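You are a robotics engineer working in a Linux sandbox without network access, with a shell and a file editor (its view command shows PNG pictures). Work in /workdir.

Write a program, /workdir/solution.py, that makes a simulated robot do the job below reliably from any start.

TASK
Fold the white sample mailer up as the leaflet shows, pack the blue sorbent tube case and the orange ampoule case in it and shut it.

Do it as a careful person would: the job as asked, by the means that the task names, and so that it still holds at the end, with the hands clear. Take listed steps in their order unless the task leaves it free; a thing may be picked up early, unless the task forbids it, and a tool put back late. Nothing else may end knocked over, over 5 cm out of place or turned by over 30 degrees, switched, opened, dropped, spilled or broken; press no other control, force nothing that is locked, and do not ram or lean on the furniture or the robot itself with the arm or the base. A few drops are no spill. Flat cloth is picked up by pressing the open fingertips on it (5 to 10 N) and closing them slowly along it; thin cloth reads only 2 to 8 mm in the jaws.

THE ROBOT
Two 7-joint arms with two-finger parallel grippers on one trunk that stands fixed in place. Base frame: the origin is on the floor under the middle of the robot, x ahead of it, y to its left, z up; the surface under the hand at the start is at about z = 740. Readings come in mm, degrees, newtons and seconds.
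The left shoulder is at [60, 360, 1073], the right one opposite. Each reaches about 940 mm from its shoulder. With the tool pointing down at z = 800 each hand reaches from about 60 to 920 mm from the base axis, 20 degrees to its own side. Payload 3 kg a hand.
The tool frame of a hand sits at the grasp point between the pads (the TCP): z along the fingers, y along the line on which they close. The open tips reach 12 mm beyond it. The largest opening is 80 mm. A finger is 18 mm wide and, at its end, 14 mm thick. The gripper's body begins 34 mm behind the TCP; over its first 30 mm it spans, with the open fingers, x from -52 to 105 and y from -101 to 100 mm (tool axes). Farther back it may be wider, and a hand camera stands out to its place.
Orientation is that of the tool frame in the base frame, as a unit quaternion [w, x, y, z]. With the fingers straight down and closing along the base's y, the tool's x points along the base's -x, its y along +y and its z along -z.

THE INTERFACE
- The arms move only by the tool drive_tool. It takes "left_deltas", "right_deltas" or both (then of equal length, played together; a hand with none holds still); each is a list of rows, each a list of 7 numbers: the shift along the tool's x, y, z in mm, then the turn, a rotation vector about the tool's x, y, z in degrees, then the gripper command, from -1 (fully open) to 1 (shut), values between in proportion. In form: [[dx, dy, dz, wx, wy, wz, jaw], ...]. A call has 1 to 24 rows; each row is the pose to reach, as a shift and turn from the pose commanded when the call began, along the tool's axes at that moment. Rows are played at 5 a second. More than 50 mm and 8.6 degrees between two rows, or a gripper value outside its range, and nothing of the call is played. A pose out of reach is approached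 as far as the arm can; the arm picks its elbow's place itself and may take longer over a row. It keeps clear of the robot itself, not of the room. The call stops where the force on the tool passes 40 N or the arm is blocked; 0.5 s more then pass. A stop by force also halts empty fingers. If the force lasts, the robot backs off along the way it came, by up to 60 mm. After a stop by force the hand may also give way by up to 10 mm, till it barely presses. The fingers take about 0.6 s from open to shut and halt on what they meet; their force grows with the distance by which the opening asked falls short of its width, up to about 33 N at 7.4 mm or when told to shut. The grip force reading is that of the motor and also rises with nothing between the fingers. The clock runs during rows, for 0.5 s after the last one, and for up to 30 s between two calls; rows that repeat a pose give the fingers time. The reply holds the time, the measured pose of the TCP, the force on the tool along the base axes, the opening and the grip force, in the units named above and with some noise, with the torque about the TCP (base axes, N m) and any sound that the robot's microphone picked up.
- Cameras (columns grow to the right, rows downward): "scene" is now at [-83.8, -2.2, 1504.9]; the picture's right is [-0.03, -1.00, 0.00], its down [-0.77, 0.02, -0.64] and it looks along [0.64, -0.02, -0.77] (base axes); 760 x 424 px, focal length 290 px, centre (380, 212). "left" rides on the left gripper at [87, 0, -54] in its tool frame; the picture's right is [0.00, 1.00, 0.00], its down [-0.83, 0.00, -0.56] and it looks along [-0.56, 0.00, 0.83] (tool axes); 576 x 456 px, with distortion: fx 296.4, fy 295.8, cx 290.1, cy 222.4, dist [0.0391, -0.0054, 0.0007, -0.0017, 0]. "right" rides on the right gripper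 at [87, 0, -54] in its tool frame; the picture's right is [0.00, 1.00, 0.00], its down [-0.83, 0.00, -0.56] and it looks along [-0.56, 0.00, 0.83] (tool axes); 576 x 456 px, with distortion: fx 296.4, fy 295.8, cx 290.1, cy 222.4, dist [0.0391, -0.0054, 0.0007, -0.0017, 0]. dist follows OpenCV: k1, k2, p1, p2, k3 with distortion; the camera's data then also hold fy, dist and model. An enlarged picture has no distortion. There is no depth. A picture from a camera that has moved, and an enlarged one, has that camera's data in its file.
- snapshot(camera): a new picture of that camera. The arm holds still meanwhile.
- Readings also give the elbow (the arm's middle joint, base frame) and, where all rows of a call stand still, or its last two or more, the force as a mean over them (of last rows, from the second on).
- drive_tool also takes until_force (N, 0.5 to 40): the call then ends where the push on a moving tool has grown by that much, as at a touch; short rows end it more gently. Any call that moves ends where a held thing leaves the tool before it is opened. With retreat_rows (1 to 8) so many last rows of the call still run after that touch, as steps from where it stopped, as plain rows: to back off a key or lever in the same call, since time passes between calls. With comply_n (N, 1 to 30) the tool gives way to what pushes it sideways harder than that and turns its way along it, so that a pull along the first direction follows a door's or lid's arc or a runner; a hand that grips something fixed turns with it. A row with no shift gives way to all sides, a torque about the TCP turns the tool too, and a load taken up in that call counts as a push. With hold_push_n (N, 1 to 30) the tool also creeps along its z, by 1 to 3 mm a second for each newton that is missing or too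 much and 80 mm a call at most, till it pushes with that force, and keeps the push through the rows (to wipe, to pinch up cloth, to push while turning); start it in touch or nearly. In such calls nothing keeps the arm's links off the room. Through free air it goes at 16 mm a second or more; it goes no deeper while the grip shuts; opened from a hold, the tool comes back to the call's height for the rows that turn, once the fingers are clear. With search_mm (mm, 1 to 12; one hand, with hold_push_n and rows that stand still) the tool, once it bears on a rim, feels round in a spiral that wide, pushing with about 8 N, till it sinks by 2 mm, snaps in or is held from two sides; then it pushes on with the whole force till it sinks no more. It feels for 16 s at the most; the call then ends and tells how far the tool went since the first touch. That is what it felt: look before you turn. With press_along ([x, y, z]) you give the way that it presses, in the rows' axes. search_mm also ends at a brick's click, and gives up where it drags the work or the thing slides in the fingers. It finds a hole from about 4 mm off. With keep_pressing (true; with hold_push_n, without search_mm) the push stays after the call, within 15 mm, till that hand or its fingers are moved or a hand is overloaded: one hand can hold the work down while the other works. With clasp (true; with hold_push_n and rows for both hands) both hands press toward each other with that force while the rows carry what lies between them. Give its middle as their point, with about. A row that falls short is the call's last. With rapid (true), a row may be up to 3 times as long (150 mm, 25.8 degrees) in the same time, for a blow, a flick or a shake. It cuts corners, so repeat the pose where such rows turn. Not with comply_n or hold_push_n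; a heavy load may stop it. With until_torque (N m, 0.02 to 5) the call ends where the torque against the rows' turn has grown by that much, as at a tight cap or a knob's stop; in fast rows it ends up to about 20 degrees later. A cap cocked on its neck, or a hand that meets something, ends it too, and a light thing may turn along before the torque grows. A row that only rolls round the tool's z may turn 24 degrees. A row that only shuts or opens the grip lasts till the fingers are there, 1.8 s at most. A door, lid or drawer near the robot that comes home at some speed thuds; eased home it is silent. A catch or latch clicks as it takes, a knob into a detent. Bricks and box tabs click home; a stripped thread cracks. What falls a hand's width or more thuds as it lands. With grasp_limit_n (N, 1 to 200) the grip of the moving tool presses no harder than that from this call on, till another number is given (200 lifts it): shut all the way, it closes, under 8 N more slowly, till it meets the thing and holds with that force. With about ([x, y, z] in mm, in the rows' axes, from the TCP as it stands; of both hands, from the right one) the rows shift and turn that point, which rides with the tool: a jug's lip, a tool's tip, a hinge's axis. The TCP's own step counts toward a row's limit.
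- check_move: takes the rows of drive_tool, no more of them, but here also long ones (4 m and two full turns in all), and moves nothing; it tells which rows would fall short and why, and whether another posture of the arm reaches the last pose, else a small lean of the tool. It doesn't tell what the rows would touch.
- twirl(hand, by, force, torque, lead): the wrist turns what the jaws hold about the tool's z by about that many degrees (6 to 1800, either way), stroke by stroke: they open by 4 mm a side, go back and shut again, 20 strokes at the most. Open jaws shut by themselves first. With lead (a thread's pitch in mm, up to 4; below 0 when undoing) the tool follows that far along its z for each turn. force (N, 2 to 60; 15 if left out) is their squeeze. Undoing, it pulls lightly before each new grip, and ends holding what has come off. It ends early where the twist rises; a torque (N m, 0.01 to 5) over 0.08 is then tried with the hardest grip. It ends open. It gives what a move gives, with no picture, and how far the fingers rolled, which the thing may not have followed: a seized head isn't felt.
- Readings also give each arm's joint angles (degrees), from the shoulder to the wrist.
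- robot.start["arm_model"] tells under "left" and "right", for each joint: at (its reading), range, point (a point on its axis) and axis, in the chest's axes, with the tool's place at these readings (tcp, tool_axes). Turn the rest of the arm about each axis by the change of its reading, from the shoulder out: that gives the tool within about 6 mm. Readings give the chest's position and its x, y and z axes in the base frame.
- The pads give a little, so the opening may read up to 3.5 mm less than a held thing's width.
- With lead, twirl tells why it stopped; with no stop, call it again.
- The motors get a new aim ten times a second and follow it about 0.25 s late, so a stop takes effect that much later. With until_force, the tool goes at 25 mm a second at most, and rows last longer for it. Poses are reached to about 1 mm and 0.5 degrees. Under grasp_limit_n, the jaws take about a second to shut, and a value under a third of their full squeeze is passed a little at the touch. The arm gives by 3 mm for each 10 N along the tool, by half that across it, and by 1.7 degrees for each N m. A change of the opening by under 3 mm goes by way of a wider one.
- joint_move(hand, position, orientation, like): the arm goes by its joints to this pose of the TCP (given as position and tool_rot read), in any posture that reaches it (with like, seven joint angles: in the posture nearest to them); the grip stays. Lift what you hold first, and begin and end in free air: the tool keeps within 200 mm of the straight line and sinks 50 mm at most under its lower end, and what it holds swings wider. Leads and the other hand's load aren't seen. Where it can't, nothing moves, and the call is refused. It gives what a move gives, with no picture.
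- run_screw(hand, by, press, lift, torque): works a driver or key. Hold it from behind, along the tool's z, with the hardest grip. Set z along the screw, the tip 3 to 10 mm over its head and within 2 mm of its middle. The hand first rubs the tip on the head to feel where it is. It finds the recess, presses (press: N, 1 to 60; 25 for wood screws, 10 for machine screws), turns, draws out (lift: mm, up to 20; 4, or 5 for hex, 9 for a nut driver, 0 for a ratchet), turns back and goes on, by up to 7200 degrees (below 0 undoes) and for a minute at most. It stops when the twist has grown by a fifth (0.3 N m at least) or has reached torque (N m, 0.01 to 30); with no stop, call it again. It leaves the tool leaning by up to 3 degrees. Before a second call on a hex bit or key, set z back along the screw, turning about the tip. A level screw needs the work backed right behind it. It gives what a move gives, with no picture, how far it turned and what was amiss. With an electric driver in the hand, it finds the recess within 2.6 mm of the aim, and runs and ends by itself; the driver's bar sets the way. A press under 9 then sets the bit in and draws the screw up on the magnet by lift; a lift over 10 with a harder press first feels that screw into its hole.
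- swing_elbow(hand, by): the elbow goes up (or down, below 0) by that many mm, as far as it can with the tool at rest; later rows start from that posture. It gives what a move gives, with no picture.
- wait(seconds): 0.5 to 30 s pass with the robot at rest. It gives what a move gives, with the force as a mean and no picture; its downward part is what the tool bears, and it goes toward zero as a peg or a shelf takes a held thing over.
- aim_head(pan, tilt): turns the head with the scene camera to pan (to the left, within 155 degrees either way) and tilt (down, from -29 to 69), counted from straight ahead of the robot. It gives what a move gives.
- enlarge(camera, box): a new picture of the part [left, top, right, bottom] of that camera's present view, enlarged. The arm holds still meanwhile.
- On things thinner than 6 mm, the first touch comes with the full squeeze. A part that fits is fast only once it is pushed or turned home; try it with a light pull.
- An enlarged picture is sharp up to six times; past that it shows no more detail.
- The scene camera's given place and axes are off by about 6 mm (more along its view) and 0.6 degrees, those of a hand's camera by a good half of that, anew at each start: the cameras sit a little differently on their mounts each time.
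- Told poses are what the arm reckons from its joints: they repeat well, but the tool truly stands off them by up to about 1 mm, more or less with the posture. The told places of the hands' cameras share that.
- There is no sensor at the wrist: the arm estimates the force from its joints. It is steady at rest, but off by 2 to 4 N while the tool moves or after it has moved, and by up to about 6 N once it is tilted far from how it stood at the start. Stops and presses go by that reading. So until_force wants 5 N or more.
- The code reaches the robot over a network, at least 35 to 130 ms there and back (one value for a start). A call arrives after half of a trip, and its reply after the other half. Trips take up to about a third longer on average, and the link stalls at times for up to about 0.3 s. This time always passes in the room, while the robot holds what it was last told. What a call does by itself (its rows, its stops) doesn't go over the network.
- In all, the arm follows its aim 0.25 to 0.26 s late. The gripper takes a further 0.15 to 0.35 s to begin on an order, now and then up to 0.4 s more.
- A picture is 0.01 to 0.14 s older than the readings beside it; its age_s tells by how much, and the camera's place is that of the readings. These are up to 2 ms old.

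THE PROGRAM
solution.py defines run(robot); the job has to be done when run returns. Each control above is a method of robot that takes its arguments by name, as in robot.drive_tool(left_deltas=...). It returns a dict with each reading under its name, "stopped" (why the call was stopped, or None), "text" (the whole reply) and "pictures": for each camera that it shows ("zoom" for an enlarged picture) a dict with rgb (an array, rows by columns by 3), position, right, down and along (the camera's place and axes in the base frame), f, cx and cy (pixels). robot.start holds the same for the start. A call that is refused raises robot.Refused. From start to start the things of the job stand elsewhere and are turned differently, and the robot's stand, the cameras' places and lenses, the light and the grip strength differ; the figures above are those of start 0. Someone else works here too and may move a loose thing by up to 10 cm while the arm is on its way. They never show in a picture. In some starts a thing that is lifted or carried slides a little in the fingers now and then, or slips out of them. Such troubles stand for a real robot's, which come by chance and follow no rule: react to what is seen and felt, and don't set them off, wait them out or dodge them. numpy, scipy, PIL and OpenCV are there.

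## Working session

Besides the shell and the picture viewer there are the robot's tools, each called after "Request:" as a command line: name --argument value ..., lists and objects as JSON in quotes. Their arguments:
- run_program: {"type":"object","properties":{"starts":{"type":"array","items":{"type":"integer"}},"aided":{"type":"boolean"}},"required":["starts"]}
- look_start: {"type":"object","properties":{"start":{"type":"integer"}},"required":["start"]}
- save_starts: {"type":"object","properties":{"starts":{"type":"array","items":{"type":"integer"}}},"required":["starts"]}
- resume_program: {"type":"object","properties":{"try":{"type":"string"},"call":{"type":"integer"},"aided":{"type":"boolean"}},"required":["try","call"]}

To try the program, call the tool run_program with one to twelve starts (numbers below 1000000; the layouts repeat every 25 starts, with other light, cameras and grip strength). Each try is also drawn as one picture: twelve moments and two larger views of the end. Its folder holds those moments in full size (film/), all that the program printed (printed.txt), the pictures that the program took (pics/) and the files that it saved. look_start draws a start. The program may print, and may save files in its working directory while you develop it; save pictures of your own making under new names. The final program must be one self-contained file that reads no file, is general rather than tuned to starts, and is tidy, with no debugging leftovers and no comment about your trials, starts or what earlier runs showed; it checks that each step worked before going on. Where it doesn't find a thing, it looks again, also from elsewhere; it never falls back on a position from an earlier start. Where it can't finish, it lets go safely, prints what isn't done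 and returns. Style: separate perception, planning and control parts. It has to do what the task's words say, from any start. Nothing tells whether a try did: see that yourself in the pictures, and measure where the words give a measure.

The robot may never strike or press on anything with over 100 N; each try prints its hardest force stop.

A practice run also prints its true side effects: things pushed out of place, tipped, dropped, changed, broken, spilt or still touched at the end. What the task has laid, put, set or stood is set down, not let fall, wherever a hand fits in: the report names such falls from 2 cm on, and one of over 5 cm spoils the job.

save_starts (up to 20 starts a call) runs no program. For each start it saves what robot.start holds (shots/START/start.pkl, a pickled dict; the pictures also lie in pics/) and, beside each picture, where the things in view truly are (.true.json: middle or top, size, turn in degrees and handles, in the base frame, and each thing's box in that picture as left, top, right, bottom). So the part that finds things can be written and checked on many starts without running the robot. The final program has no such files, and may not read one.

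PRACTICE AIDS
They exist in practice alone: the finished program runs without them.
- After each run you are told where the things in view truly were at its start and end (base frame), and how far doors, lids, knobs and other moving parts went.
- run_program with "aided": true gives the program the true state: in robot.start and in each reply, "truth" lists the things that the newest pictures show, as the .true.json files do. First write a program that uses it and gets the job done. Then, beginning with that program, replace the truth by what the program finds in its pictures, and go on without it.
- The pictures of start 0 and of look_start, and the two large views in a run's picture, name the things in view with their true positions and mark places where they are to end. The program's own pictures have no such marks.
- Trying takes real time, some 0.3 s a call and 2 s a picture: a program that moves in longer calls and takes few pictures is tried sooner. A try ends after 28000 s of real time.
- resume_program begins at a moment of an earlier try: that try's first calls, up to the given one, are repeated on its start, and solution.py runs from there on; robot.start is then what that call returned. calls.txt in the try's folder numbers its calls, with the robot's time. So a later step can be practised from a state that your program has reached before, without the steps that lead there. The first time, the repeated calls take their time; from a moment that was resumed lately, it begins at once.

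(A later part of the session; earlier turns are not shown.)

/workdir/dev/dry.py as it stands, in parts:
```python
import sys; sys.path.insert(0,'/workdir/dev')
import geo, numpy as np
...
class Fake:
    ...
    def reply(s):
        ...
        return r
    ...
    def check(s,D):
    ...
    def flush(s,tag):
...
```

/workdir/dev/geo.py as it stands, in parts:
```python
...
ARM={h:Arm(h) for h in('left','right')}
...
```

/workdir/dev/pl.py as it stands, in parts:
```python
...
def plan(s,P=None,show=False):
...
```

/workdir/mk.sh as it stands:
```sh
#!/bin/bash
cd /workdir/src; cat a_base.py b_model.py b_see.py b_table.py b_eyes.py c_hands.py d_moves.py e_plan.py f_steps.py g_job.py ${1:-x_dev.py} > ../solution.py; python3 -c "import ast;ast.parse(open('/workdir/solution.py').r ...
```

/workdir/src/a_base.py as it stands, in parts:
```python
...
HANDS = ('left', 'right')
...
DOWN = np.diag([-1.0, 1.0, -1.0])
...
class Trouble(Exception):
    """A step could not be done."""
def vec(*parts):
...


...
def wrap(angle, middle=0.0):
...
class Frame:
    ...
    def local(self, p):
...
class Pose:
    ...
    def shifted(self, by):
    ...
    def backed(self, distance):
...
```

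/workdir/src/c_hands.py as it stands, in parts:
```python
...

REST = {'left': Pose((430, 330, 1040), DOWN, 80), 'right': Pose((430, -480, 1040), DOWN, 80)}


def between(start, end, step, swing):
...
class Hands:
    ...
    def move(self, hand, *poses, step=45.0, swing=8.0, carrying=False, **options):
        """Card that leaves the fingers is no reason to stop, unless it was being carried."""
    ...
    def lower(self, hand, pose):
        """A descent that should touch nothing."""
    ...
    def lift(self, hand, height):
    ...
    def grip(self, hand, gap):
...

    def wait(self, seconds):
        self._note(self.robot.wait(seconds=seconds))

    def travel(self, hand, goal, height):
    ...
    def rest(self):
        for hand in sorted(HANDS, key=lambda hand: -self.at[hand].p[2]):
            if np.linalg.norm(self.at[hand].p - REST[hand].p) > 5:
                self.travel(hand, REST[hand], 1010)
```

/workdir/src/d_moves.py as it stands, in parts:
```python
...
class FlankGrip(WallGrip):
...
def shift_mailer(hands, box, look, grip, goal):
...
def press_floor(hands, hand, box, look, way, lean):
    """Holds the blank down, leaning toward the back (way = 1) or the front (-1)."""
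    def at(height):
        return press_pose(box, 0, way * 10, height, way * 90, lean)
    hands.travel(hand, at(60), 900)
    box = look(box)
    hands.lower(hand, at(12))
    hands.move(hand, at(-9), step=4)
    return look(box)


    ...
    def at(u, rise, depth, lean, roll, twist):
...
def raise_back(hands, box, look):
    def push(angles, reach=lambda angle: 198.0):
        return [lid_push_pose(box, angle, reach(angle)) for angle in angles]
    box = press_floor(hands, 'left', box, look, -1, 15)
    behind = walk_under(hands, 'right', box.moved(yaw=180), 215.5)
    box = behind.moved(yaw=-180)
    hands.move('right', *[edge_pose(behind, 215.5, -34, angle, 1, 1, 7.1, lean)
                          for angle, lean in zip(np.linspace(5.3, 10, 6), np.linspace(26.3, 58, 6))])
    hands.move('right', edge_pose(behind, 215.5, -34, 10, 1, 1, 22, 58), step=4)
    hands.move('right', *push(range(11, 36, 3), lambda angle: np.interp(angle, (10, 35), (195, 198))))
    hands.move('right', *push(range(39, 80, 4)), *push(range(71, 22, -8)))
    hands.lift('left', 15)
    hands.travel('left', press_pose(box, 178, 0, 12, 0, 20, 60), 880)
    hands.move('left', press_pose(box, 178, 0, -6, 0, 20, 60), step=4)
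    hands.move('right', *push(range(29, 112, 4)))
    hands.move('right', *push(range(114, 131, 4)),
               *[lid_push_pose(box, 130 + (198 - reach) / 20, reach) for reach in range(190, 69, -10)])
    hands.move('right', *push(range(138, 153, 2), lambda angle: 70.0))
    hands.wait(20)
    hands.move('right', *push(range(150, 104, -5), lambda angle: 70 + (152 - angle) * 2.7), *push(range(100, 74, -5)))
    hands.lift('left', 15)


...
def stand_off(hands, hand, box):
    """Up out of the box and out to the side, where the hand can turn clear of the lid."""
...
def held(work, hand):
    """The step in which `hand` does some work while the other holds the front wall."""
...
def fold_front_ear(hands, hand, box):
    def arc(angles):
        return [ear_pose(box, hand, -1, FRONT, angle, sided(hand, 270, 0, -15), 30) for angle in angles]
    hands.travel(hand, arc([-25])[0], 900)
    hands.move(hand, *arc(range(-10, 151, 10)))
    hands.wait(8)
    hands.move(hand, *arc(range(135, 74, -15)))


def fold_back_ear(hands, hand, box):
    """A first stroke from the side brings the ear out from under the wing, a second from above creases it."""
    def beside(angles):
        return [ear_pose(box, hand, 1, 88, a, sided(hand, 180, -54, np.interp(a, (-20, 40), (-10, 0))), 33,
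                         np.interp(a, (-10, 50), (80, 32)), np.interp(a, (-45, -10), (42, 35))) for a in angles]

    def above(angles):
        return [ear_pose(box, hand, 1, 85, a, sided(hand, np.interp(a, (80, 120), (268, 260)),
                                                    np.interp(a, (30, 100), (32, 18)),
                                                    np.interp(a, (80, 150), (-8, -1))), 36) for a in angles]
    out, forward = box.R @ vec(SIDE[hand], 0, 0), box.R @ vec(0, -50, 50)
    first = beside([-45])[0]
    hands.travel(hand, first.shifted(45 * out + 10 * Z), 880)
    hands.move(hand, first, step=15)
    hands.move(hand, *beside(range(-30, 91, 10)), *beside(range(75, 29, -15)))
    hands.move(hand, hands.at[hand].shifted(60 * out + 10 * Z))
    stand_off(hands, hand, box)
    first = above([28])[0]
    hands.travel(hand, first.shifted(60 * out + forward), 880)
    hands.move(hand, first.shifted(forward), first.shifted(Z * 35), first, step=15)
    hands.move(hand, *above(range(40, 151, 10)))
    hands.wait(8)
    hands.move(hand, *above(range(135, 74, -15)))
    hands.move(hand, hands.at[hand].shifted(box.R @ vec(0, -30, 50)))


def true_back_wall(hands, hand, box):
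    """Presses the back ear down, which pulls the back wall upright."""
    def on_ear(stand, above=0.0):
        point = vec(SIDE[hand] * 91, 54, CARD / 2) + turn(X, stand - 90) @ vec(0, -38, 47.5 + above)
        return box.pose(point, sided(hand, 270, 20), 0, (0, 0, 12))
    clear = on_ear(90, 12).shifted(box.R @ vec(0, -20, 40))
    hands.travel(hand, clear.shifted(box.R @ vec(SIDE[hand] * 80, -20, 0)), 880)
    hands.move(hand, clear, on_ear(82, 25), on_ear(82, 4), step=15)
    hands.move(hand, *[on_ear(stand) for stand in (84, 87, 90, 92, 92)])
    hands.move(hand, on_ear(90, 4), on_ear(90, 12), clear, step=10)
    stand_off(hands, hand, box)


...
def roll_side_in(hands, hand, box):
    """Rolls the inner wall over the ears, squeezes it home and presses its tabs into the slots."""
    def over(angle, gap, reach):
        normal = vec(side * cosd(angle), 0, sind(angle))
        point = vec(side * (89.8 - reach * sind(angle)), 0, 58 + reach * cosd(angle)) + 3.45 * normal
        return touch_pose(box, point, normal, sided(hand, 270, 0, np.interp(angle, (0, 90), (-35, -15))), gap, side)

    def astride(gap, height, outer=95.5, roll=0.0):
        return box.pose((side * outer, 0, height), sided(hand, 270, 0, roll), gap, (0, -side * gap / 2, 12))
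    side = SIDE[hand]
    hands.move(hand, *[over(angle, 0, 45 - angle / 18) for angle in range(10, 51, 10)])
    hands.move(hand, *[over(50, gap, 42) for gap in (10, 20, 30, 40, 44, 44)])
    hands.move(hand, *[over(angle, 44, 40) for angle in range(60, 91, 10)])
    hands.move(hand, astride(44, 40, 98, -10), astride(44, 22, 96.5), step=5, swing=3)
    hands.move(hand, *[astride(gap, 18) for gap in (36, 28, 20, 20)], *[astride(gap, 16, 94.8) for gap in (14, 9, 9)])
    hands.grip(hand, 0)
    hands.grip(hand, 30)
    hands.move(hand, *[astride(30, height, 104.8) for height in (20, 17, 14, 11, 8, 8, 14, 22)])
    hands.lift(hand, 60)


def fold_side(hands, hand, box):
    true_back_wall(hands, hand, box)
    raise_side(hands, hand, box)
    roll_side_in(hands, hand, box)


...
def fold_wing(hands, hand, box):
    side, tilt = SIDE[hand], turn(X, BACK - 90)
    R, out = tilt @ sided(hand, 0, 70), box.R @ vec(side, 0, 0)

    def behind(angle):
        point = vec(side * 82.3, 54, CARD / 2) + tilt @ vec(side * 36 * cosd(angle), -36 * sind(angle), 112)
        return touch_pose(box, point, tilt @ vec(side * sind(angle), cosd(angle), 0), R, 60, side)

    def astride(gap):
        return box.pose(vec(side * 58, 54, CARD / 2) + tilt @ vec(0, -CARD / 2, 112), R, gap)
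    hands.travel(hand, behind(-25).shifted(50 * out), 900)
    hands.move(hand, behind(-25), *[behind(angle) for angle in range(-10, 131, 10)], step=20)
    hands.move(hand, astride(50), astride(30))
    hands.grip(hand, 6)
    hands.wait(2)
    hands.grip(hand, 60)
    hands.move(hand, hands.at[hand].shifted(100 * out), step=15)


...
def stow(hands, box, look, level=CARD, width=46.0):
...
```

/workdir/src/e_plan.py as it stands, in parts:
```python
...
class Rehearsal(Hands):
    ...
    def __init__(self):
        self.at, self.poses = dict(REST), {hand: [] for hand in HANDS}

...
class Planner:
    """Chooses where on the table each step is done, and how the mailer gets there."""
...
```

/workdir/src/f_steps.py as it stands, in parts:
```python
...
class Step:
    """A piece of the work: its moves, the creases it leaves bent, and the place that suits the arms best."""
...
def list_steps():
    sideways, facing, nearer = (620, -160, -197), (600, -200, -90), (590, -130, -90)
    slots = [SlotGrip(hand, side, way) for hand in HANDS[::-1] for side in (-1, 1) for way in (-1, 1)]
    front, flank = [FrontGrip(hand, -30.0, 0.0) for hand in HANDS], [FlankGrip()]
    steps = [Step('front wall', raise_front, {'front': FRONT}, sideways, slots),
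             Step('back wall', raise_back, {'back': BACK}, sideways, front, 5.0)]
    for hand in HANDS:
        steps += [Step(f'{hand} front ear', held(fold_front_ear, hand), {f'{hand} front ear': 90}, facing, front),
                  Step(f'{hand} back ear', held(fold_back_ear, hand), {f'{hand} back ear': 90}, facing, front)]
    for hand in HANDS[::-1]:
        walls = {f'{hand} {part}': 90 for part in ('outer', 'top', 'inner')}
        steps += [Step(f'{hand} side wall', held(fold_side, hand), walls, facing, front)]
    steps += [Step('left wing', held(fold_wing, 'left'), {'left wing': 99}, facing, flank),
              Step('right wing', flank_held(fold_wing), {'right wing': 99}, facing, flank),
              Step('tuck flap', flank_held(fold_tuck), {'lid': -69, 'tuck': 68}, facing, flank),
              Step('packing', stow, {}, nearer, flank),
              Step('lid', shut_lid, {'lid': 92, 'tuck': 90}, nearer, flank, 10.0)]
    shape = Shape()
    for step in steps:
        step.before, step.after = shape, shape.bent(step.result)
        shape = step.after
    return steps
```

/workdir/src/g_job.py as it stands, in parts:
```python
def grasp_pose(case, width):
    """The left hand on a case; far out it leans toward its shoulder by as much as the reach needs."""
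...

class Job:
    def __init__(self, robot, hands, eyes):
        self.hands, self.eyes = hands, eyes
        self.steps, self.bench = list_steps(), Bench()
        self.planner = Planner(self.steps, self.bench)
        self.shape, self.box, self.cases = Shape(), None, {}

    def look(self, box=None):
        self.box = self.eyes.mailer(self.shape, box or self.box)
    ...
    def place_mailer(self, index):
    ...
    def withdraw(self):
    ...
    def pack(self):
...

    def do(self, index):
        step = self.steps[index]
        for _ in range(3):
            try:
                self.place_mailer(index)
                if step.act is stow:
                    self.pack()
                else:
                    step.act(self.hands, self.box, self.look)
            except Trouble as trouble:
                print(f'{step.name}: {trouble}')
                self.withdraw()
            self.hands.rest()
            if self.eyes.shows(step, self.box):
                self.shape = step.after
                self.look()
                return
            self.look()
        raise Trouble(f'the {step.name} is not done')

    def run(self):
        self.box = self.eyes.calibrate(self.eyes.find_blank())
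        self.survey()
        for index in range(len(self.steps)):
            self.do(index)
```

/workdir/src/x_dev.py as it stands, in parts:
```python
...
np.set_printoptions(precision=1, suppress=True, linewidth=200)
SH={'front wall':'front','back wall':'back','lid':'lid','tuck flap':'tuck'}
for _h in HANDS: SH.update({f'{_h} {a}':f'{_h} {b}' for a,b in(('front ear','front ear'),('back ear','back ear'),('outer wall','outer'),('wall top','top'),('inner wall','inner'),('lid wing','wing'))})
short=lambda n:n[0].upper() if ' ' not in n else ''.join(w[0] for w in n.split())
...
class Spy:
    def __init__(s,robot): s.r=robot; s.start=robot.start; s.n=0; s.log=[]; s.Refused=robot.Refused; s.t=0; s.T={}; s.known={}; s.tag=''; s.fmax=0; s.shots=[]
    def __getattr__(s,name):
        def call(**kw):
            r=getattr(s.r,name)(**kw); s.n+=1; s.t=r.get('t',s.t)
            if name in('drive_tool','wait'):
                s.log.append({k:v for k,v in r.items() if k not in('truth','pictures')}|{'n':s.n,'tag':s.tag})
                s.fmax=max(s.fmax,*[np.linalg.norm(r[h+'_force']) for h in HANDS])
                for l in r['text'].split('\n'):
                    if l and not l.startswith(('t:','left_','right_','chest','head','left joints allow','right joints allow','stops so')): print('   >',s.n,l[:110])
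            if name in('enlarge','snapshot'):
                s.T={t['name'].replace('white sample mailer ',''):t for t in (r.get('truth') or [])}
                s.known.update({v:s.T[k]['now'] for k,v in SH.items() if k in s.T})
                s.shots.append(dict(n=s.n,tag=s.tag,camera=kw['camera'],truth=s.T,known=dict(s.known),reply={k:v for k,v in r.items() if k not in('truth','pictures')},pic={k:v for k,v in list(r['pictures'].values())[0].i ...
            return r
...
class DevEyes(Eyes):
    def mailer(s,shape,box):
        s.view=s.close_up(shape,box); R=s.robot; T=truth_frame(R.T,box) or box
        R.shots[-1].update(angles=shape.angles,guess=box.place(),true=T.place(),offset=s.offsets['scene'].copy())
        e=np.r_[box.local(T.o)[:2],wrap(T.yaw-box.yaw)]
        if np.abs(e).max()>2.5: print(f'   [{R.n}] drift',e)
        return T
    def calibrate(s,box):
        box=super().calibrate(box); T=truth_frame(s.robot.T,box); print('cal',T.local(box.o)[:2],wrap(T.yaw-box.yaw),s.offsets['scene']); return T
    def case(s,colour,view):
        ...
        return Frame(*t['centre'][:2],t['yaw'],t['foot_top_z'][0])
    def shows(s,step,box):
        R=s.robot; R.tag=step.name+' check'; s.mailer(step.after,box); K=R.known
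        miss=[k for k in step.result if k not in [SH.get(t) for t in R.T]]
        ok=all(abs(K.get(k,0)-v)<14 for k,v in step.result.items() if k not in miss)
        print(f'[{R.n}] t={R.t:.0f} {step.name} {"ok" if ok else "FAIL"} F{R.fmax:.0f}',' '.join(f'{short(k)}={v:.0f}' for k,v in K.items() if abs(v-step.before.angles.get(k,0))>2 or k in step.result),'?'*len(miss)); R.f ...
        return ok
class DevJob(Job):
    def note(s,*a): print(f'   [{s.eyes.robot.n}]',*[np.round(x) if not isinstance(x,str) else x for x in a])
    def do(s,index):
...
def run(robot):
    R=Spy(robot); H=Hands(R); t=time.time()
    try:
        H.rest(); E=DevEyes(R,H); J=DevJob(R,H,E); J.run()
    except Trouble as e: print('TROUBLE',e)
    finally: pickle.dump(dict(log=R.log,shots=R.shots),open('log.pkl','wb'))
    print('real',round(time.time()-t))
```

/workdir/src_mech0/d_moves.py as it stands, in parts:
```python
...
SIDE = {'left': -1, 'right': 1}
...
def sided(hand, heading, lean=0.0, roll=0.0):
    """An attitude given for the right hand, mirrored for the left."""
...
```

```bash
cd /workdir; python3 - <<'E'
s=open('src/d_moves.py').read()
def rep(a,b,cnt=1):
    global s
    assert s.count(a)>=1,a
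    s=s.replace(a,b)
rep("hands.move(hand, at(-9), step=4)","hands.move(hand, at(-7), step=4)")
rep("np.linspace(5.3, 10, 6), np.linspace(26.3, 58, 6)","np.linspace(4.7, 10, 16), np.linspace(22.4, 58, 16)")
rep('''def true_back_wall''','''def feel_ear(hands, hand, box, wall):
    """Makes sure, by a pinch, that an ear stands folded in."""
    pose = box.pose((SIDE[hand] * 90, wall * 22, 36), sided(hand, 270, 25 if wall > 0 else 0), 50)
    hands.move(hand, pose.backed(45))
    hands.lower(hand, pose)
    hands.grip(hand, 0)
    hands.expect(hand, 1.0, 5.0, 'the ear')
    hands.grip(hand, 30)
    hands.move(hand, hands.at[hand].backed(45))


def fold_ears(hands, hand, box):
    fold_front_ear(hands, hand, box)
    feel_ear(hands, hand, box, -1)
    stand_off(hands, hand, box)
    fold_back_ear(hands, hand, box)
    feel_ear(hands, hand, box, 1)


def true_back_wall''')
rep('''    hands.move(hand, *arc(range(135, 74, -15)))
''','''    hands.move(hand, *arc(range(135, 74, -15)), arc([75])[0].shifted(Z * 50))
''')
rep('''    hands.move(hand, *above(range(135, 74, -15)))
    hands.move(hand, hands.at[hand].shifted(box.R @ vec(0, -30, 50)))
''','''    hands.move(hand, *above(range(135, 74, -15)), above([75])[0].shifted(box.R @ vec(0, -25, 45)))
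''')
old=s[s.index("    hands.move(hand, *[astride(gap, 18) for gap in (36, 28"):s.index("def fold_side(")]
rep(old,'''    hands.move(hand, *[astride(gap, 19) for gap in (36, 28, 20, 20)])
    clicks = hands.clicks
    for squeeze in (7, 0, 5, 8, 0, 3):
        hands.move(hand, *[astride(gap, 19, 94.8) for gap in (14, 14, squeeze, squeeze, squeeze)])
        hands.move(hand, *[astride(squeeze, height, 94.8 + (squeeze - 9.4) / 2 * 0) for height in (16, 13, 10, 8, 8)])
        hands.move(hand, *[astride(14, height, 97) for height in (8, 8, 8, 12, 16, 12, 8, 8)])
        if hands.clicks > clicks:
            break
    hands.move(hand, *[astride(30, height, 104.8) for height in (16, 12, 8, 8, 14, 22)])
    hands.lift(hand, 60)
    hands.expect_click(clicks)


''')
rep('''        hands.move(hand, *[astride(gap, 19, 94.8) for gap in (14, 14, squeeze, squeeze, squeeze)])
        hands.move(hand, *[astride(squeeze, height, 94.8 + (squeeze - 9.4) / 2 * 0) for height in (16, 13, 10, 8, 8)])
        hands.move(hand, *[astride(14, height, 97) for height in (8, 8, 8, 12, 16, 12, 8, 8)])
''','''        hands.move(hand, *[astride(gap, 19) for gap in (14, 14, squeeze, squeeze, squeeze)])
        hands.move(hand, *[astride(squeeze, height) for height in (16, 13, 10, 8, 8)])
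        hands.move(hand, *[astride(14, height) for height in (8, 8, 8, 12, 16, 12, 8, 8)])
''')
rep("astride(30, height, 104.8)","astride(30, height)")
rep('''    def astride(gap, height, outer=95.5, roll=0.0):
        return box.pose((side * outer, 0, height), sided(hand, 270, 0, roll), gap, (0, -side * gap / 2, 12))
''','''    def astride(gap, height, outer=None, roll=0.0):
        """Centred on the finished wall, or with the outer pad at u = `outer`."""
        return box.pose((side * (90.0 if outer is None else outer - gap / 2), 0, height), sided(hand, 270, 0, roll), gap)
''')
rep("astride(gap, 19) for gap in (36, 28, 20, 20)","astride(gap, 19, 95.5) for gap in (36, 28, 20, 20)")
rep('''    hands.grip(hand, 6)
    hands.wait(2)
''','''    hands.grip(hand, 4)
    hands.expect(hand, 4.8, 9.0, 'the wing')
    hands.wait(1)
''')
open('src/d_moves.py','w').write(s)

s=open('src/c_hands.py').read()
rep('''    def wait(self, seconds):''','''    def expect_click(self, before):
        if self.clicks == before:
            raise Trouble('the tabs did not click home')

    def wait(self, seconds):''')
rep('''                self.travel(hand, REST[hand], 1010)
''','''                self.travel(hand, REST[hand], 1010)
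            if abs(self.reply[hand + '_joint angles'][2]) > 12:
                self._note(self.robot.joint_move(hand=hand, position=REST[hand].p.tolist(), orientation=[0, 0, 1, 0],
                                                 like=ELBOW_UP))
''')
rep('''DOWN, 80)}
''','''DOWN, 80)}
ELBOW_UP = [0, -25, 0, 150, 0, 55, 0]
''')
open('src/c_hands.py','w').write(s)

s=open('src/e_plan.py').read()
rep("self.at, self.poses = dict(REST), {hand: [] for hand in HANDS}","self.at, self.poses, self.clicks = dict(REST), {hand: [] for hand in HANDS}, 0")
rep('''    def wait(self, seconds):
        pass''','''    def expect_click(self, before):
        pass

    def wait(self, seconds):
        pass''')
open('src/e_plan.py','w').write(s)

s=open('src/f_steps.py').read()
old=s[s.index("        steps += [Step(f'{hand} front ear'"):s.index("    for hand in HANDS[::-1]:\n        walls")]
rep(old,'''        steps += [Step(f'{hand} ears', held(fold_ears, hand), {f'{hand} front ear': 88, f'{hand} back ear': 88}, facing, front)]
''')
open('src/f_steps.py','w').write(s)

s=open('src/g_job.py').read()
old=s[s.index("    def do(self, index):"):s.index("    def run(self):")]
rep(old,'''    def do(self, index):
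        step = self.steps[index]
        for _ in range(3):
            try:
                self.place_mailer(index)
                if step.act is stow:
                    self.pack()
                else:
                    step.act(self.hands, self.box, self.look)
                self.hands.rest()
                self.box = self.eyes.check(step, self.box)
                self.shape = step.after
                return
            except Trouble as trouble:
                print(f'{step.name}: {trouble}'[:150])
                self.withdraw()
                self.hands.rest()
                self.look()
        raise Trouble(f'the {step.name} is not done')

''')
open('src/g_job.py','w').write(s)

s=open('src/x_dev.py').read()
old=s[s.index("    def shows("):s.index("class DevJob")]
rep(old,'''    def check(s,step,box):
        R=s.robot; R.tag=step.name+' check'; box=s.mailer(step.after,box); K=R.known; seen=[SH.get(t) for t in R.T]
        ok=all(abs(K.get(k,0)-v)<16 for k,v in step.result.items() if k in seen)
        R.say(f't={R.t:.0f} {step.name} {"ok" if ok else "FAIL"} F{R.fmax:.0f} '+' '.join(f'{short(k)}={v:.0f}' for k,v in K.items() if k in seen and(abs(v-step.before.angles.get(k,0))>2 or k in step.result)),not ok); R.fmax=0
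        R.tag=step.name
        if not ok: raise Trouble('not seen done')
        return box
''')
rep("if name in('drive_tool','wait'):","if name in('drive_tool','wait','joint_move'):")
rep("print('   >',s.n,l[:110])","s.say('> '+l[:110],False)")
rep("s.shots=[]\n","s.shots=[]; s.lines=[]\n    def say(s,t,loud=False):\n        s.lines.append(f'[{s.n}] {t}')\n        if loud: print(s.lines[-1])\n")
rep("reply={k:v for k,v in r.items() if k not in('truth','pictures')},pic","reply=s.log[-1] if s.log else None,pic")
rep("if np.abs(e).max()>2.5: print(f'   [{R.n}] drift',e)","if np.abs(e).max()>2.5: R.say(f'drift {e} {R.tag}',np.abs(e).max()>15)")
rep("print('cal',T.local(box.o)[:2],wrap(T.yaw-box.yaw),s.offsets['scene'])","s.robot.say(f'cal {T.local(box.o)[:2]} {wrap(T.yaw-box.yaw):.1f}')")
rep("def note(s,*a): print(f'   [{s.eyes.robot.n}]',*[np.round(x) if not isinstance(x,str) else x for x in a])","def note(s,*a): s.eyes.robot.say(' '.join(str(np.round(x)) if not isinstance(x,str) else x for x in a))")
rep("    finally: pickle.dump(dict(log=R.log,shots=R.shots),open('log.pkl','wb'))\n","    finally: pickle.dump(dict(log=R.log,shots=R.shots),open('log.pkl','wb')); open('notes.txt','w').write('\\n'.join(R.lines)+'\\n')\n")
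rep("        H.rest(); E=","        R.say('go'); H.rest(); E=")
open('src/x_dev.py','w').write(s)
E
./mk.sh; cat > dev/dry2.py <<'E'
# offline dry run of the whole job on a layout, with numeric IK and clearances
import sys; sys.path.insert(0,'/workdir/dev')
import dry,geo
from pl import *
exec(open('/workdir/src/g_job.py').read().split('class Job')[0])
SHORT={'front':'F','back':'B','lid':'L','tuck':'T'}
def ang(shape): return {SHORT.get(k) or ''.join(w[0] for w in k.split()):v for k,v in shape.angles.items()}
class F2(dry.Fake):
    def joint_move(s,hand,position,orientation,like):
        s.q[hand]=geo.ARM[hand].ik(np.array(position),DOWN,like)[0]; return s.reply()
class H2(Hands):
    def lag(s,h): return np.full(3,np.nan)
    def expect(s,*a): pass
    def expect_click(s,*a): pass
    def _note(s,r): s.reply=r; s.clicks+=1
SKIP={'front wall':'F lfe rfe','back wall':'B L T lw rw lbe rbe','left ears':'lfe lbe','right ears':'rfe rbe','right side wall':'ro rt ri rfe rbe','left side wall':'lo lt li lfe lbe','left wing':'lw','right wing':'rw','tuck flap':'L T lw rw','lid':'L T lw rw lo lt li lfe lbe'}
P=Planner(list_steps(),None)
for s in map(int,sys.argv[1:]):
    out,track,cases=plan(s,P); print(out); r=F2(); H=H2(r); H.rest(); r.worst={}
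    for k,g,box,end in track:
        st=P.steps[k]; r.B=box; r.ang=None if g else ang(st.before); r.skip=SKIP.get(st.name,'').split()
        if g: shift_mailer(H,box,lambda b:b,g,end)
        elif st.act is stow:
            for c,w in zip(cases,(46,44)):
                c.o[2]=744; p=grasp_pose(c,w); H.travel('left',p.shifted(Z*40),900); H.move('left',p); H.lift('left',30); stow(H,box,lambda b:b,2.8,w); H.rest()
        else: st.act(H,box,lambda b:b)
        r.ang=None if g else ang(st.after); H.rest(); r.flush('  '+st.name+(' shift' if g else ''))
E
cd dev; time python3 dry2.py 0 2>&1 | cut -c1-330
```

```text
0 edge 350 [ 546. -134.  -93.] |0r>(620, -180, -190) c0 s0 |2l>(600, -180, -90) c0 s0
  front wall #27 t=78 arms=-33( #16.1)
  back wall #51 t=165 l:card=2(stalk-F #30.4) r:table=5(block #39.3)
  left ears #93 t=277 r:card=-1(f-2-F #64.0) l:joint=12(q7 [ 40  32 -14 117 -78   2 107] #79.18) l:card=-4(block-lw #80.10)
  right ears #126 t=363 arms=-24( #121.0) l:card=-1(f+2-F #97.0) r:joint=11(q6 [ -2  36   1 133 -19 -22  18] #113.10) r:card=-4(block-rw #113.10)
  right side wall #157 t=429 l:card=-1(f+2-F #130.0) r:card=4(block-rw #148.3)
  left side wall #188 t=496 r:card=-1(f-2-F #161.0) l:card=4(block-lw #179.3)
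  left wing #205 t=538 r:card=-1(f-2-F #192.0) l:card=-1(f+2-L #196.0)
  right wing #221 t=578 l:card=-2(f-2-li #209.0) r:card=-1(f-2-L #213.0)
  tuck flap #238 t=632 l:card=-2(f-2-li #225.0)
  packing #254 t=673 l:card=1(body-F #243.3)
real	0m20.650s
user	0m20.440s
sys	0m0.230s
```

```bash
cd /workdir; ls; wc -l src/*.py; cat mk.sh; cat src/a_base.py src/b_model.py
```

```text
dev
last.sh
mk.sh
mont.py
ov.png
pics
runs
shots
show.py
solution.py
src
src_mech0
src_old1
start0
tops.png
v.png
v2.png
vis.py
  119 src/a_base.py
   57 src/b_eyes.py
   72 src/b_model.py
  138 src/b_see.py
   48 src/b_table.py
  126 src/c_hands.py
  440 src/d_moves.py
  132 src/e_plan.py
   33 src/f_steps.py
   90 src/g_job.py
   63 src/x_dev.py
 1318 total
#!/bin/bash
cd /workdir/src; cat a_base.py b_model.py b_see.py b_table.py b_eyes.py c_hands.py d_moves.py e_plan.py f_steps.py g_job.py ${1:-x_dev.py} > ../solution.py; python3 -c "import ast;ast.parse(open('/workdir/solution.py').read())"
import re

import numpy as np
import cv2
from scipy import ndimage
from scipy.optimize import least_squares
from scipy.spatial.transform import Rotation

HANDS = ('left', 'right')
SIDE = {'left': -1, 'right': 1}
X, Y, Z = np.eye(3)
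DOWN = np.diag([-1.0, 1.0, -1.0])
TABLE = 740.0
SHOULDER = {'left': np.array([60.0, 360.0, 1073.0]), 'right': np.array([60.0, -360.0, 1073.0])}
HAND_LENGTH = 207.0
TIP = 8.9


class Trouble(Exception):
    """A step could not be done."""


def vec(*parts):
    return np.array(parts, float)


def sind(angle):
    return np.sin(np.radians(angle))


def cosd(angle):
    return np.cos(np.radians(angle))


def wrap(angle, middle=0.0):
    return (angle - middle + 180.0) % 360.0 - 180.0 + middle


def turn(axis, angle):
    return cv2.Rodrigues(np.asarray(axis, float) * np.radians(angle))[0]


def unit(vectors):
    return vectors / np.linalg.norm(vectors, axis=-1, keepdims=True)


def other(hand):
    return 'left' if hand == 'right' else 'right'


def attitude(heading, lean=0.0, roll=0.0):
    """Fingers down, camera toward `heading`; lean tips the wrist toward the camera, roll toward +y."""
    return turn(Z, heading - 180.0) @ DOWN @ turn(Y, -lean) @ turn(X, roll)


def sided(hand, heading, lean=0.0, roll=0.0):
    """An attitude given for the right hand, mirrored for the left."""
    return attitude(heading, lean, roll) if hand == 'right' else attitude(180 - heading, lean, -roll)


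class Frame:
    """A frame that lies on the table: origin (x, y, z), turned by yaw."""

    def __init__(self, x, y, yaw, z=TABLE):
        self.o, self.yaw, self.R = vec(x, y, z), float(yaw), turn(Z, yaw)

    def world(self, p):
        return self.o + np.asarray(p, float) @ self.R.T

    def local(self, p):
        return (np.asarray(p, float) - self.o) @ self.R

    def moved(self, u=0.0, v=0.0, z=0.0, yaw=0.0):
        o = self.world((u, v, z))
        return Frame(o[0], o[1], self.yaw + yaw, o[2])

    def toward(self, goal, part):
        o = self.o + (goal.o - self.o) * part
        return Frame(o[0], o[1], self.yaw + wrap(goal.yaw - self.yaw) * part, o[2])

    def place(self):
        return vec(*self.o[:2], self.yaw)

    def pose(self, point, R, gap, spot=(0.0, 0.0, 12.0)):
        """The pose that brings `spot` of the tool to `point`, with attitude R in this frame."""
        R = self.R @ R
        return Pose(self.world(point) - R @ np.asarray(spot, float), R, gap)


class Pose:
    """Where a hand is: TCP, orientation and finger gap."""

    def __init__(self, p, R, gap):
        self.p, self.R, self.gap = np.asarray(p, float), R, float(gap)

    def shifted(self, by):
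        return Pose(self.p + by, self.R, self.gap)

    def raised_to(self, height):
        return self.shifted(Z * max(0.0, height - self.p[2]))

    def backed(self, distance):
        return self.shifted(-distance * self.R[:, 2])

    def swung(self, pivot, axis, angle):
        R = turn(axis, angle)
        return Pose(pivot + R @ (self.p - pivot), R @ self.R, self.gap)

    def opened(self, gap):
        return Pose(self.p, self.R, gap)

    def points(self):
        """Corners of the fingers, the gripper's body, its camera and the wrist."""
        half = self.gap / 2
        corners = [(9, half, 12), (9, half + 14, 12), (10, half + 26, -20), (20, 0, -34), (20, 50, -34), (20, 102, -34),
                   (20, 102, -145), (35, 35, -160)]
        points = [(x * i, y * k, z) for x, y, z in corners for i in (-1, 1) for k in (-1, 1)]
        points += [(x, y, z) for x, z in ((-52, -44), (-52, -83), (112, -49), (112, -82)) for y in (-16, 16)]
        return self.p + np.array(points) @ self.R.T


# ---------------------------------------------------------------- the mailer
# Its frame: origin under the middle of the floor panel, u along the front wall, v toward the lid.

CARD = 2.8


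def oblong(u0, u1, v0, v1):
    return [(u0, v0), (u1, v0), (u1, v1), (u0, v1)]


def cut_pattern():
    """For each panel: the panel it hangs on, a point of its crease, the way it points and its outline."""
    ear = [(90, 110.5), (115, 109), (139.5, 95), (139.5, 61), (135.5, 57), (90, 57)]
    wing = [(82.3, 115), (100, 122), (118, 137), (132, 159), (132, 193), (82.3, 210)]
    inner = [(159.2, -51.7), (216, -48.5), (216, 48.5), (159.2, 51.7)]
    tuck = [(77.5, 217.7), (77.5, 250), (71, 263), (56, 269.5)]
    panels = {'floor': (None, (0, 0), (1, 0), oblong(-93.2, 93.2, -54, 54)),
              'front': ('floor', (0, -54), (0, -1), oblong(-90, 90, -112.5, -54)),
              'back': ('floor', (0, 54), (0, 1), oblong(-90, 90, 54, 113)),
              'lid': ('back', (0, 113), (0, 1), oblong(-82.3, 82.3, 113, 217.7)),
              'tuck': ('lid', (0, 217.7), (0, 1), tuck + [(-u, v) for u, v in tuck[::-1]])}
    for hand, side in SIDE.items():
        for name, parent, u, outline, way in (
                ('front ear', 'front', 90, ear, -1), ('back ear', 'back', 90, ear, 1), ('wing', 'lid', 82.3, wing, 1),
                ('outer', 'floor', 93.2, oblong(93.2, 152.3, -55.5, 55.5), 1),
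                ('top', f'{hand} outer', 152.3, oblong(152.3, 159.2, -51.7, 51.7), 1),
                ('inner', f'{hand} top', 159.2, inner, 1)):
            panels[f'{hand} {name}'] = (parent, (side * u, 0), (side, 0), np.array(outline) * (side, way))
    return panels


PANELS = cut_pattern()


class Shape:
    """The mailer with some of its creases bent; angles in degrees, by the panels' names."""

    def __init__(self, angles=None):
        self.angles = dict(angles or {})
        self.corners, self.normal, placed = {}, {}, {None: (np.eye(3), np.zeros(3))}
        for name, (parent, crease, way, outline) in PANELS.items():
            (R, t), crease = placed[parent], vec(*crease, CARD / 2)
            bend = turn(np.cross(vec(*way, 0), Z), self.angles.get(name, 0.0))
            R, t = placed[name] = R @ bend, t + R @ (crease - bend @ crease)
            self.corners[name] = np.c_[outline, np.full(len(outline), CARD / 2)] @ R.T + t
            self.normal[name] = R[:, 2]

    def bent(self, angles):
        return Shape({**self.angles, **angles})

    def rim(self, name, spacing=5.0):
        """Points along the outline of a panel, and the outward direction at each."""
        corners, points, outward = self.corners[name], [], []
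        for a, b in zip(corners, np.roll(corners, -1, 0)):
            count = int(np.linalg.norm(b - a) / spacing) + 1
            across = np.cross(b - a, self.normal[name]) / np.linalg.norm(b - a)
            points += [a + (b - a) * (k + 0.5) / count for k in range(count)]
            outward += [across * np.sign(across @ (a - corners.mean(0)))] * count
        return np.array(points), np.array(outward)

    def inside(self, name):
        corners = self.corners[name]
        rim = self.rim(name, 25.0)[0]
        return np.vstack([rim + (corners.mean(0) - rim) * part for part in (0.15, 0.55)])

    def rigid(self):
        """The panels whose place does not hang on a springy crease."""
        if not self.angles:
            return list(PANELS)
        return ['floor'] + [name for name in PANELS if name.endswith(('outer', 'top', 'inner'))]
```

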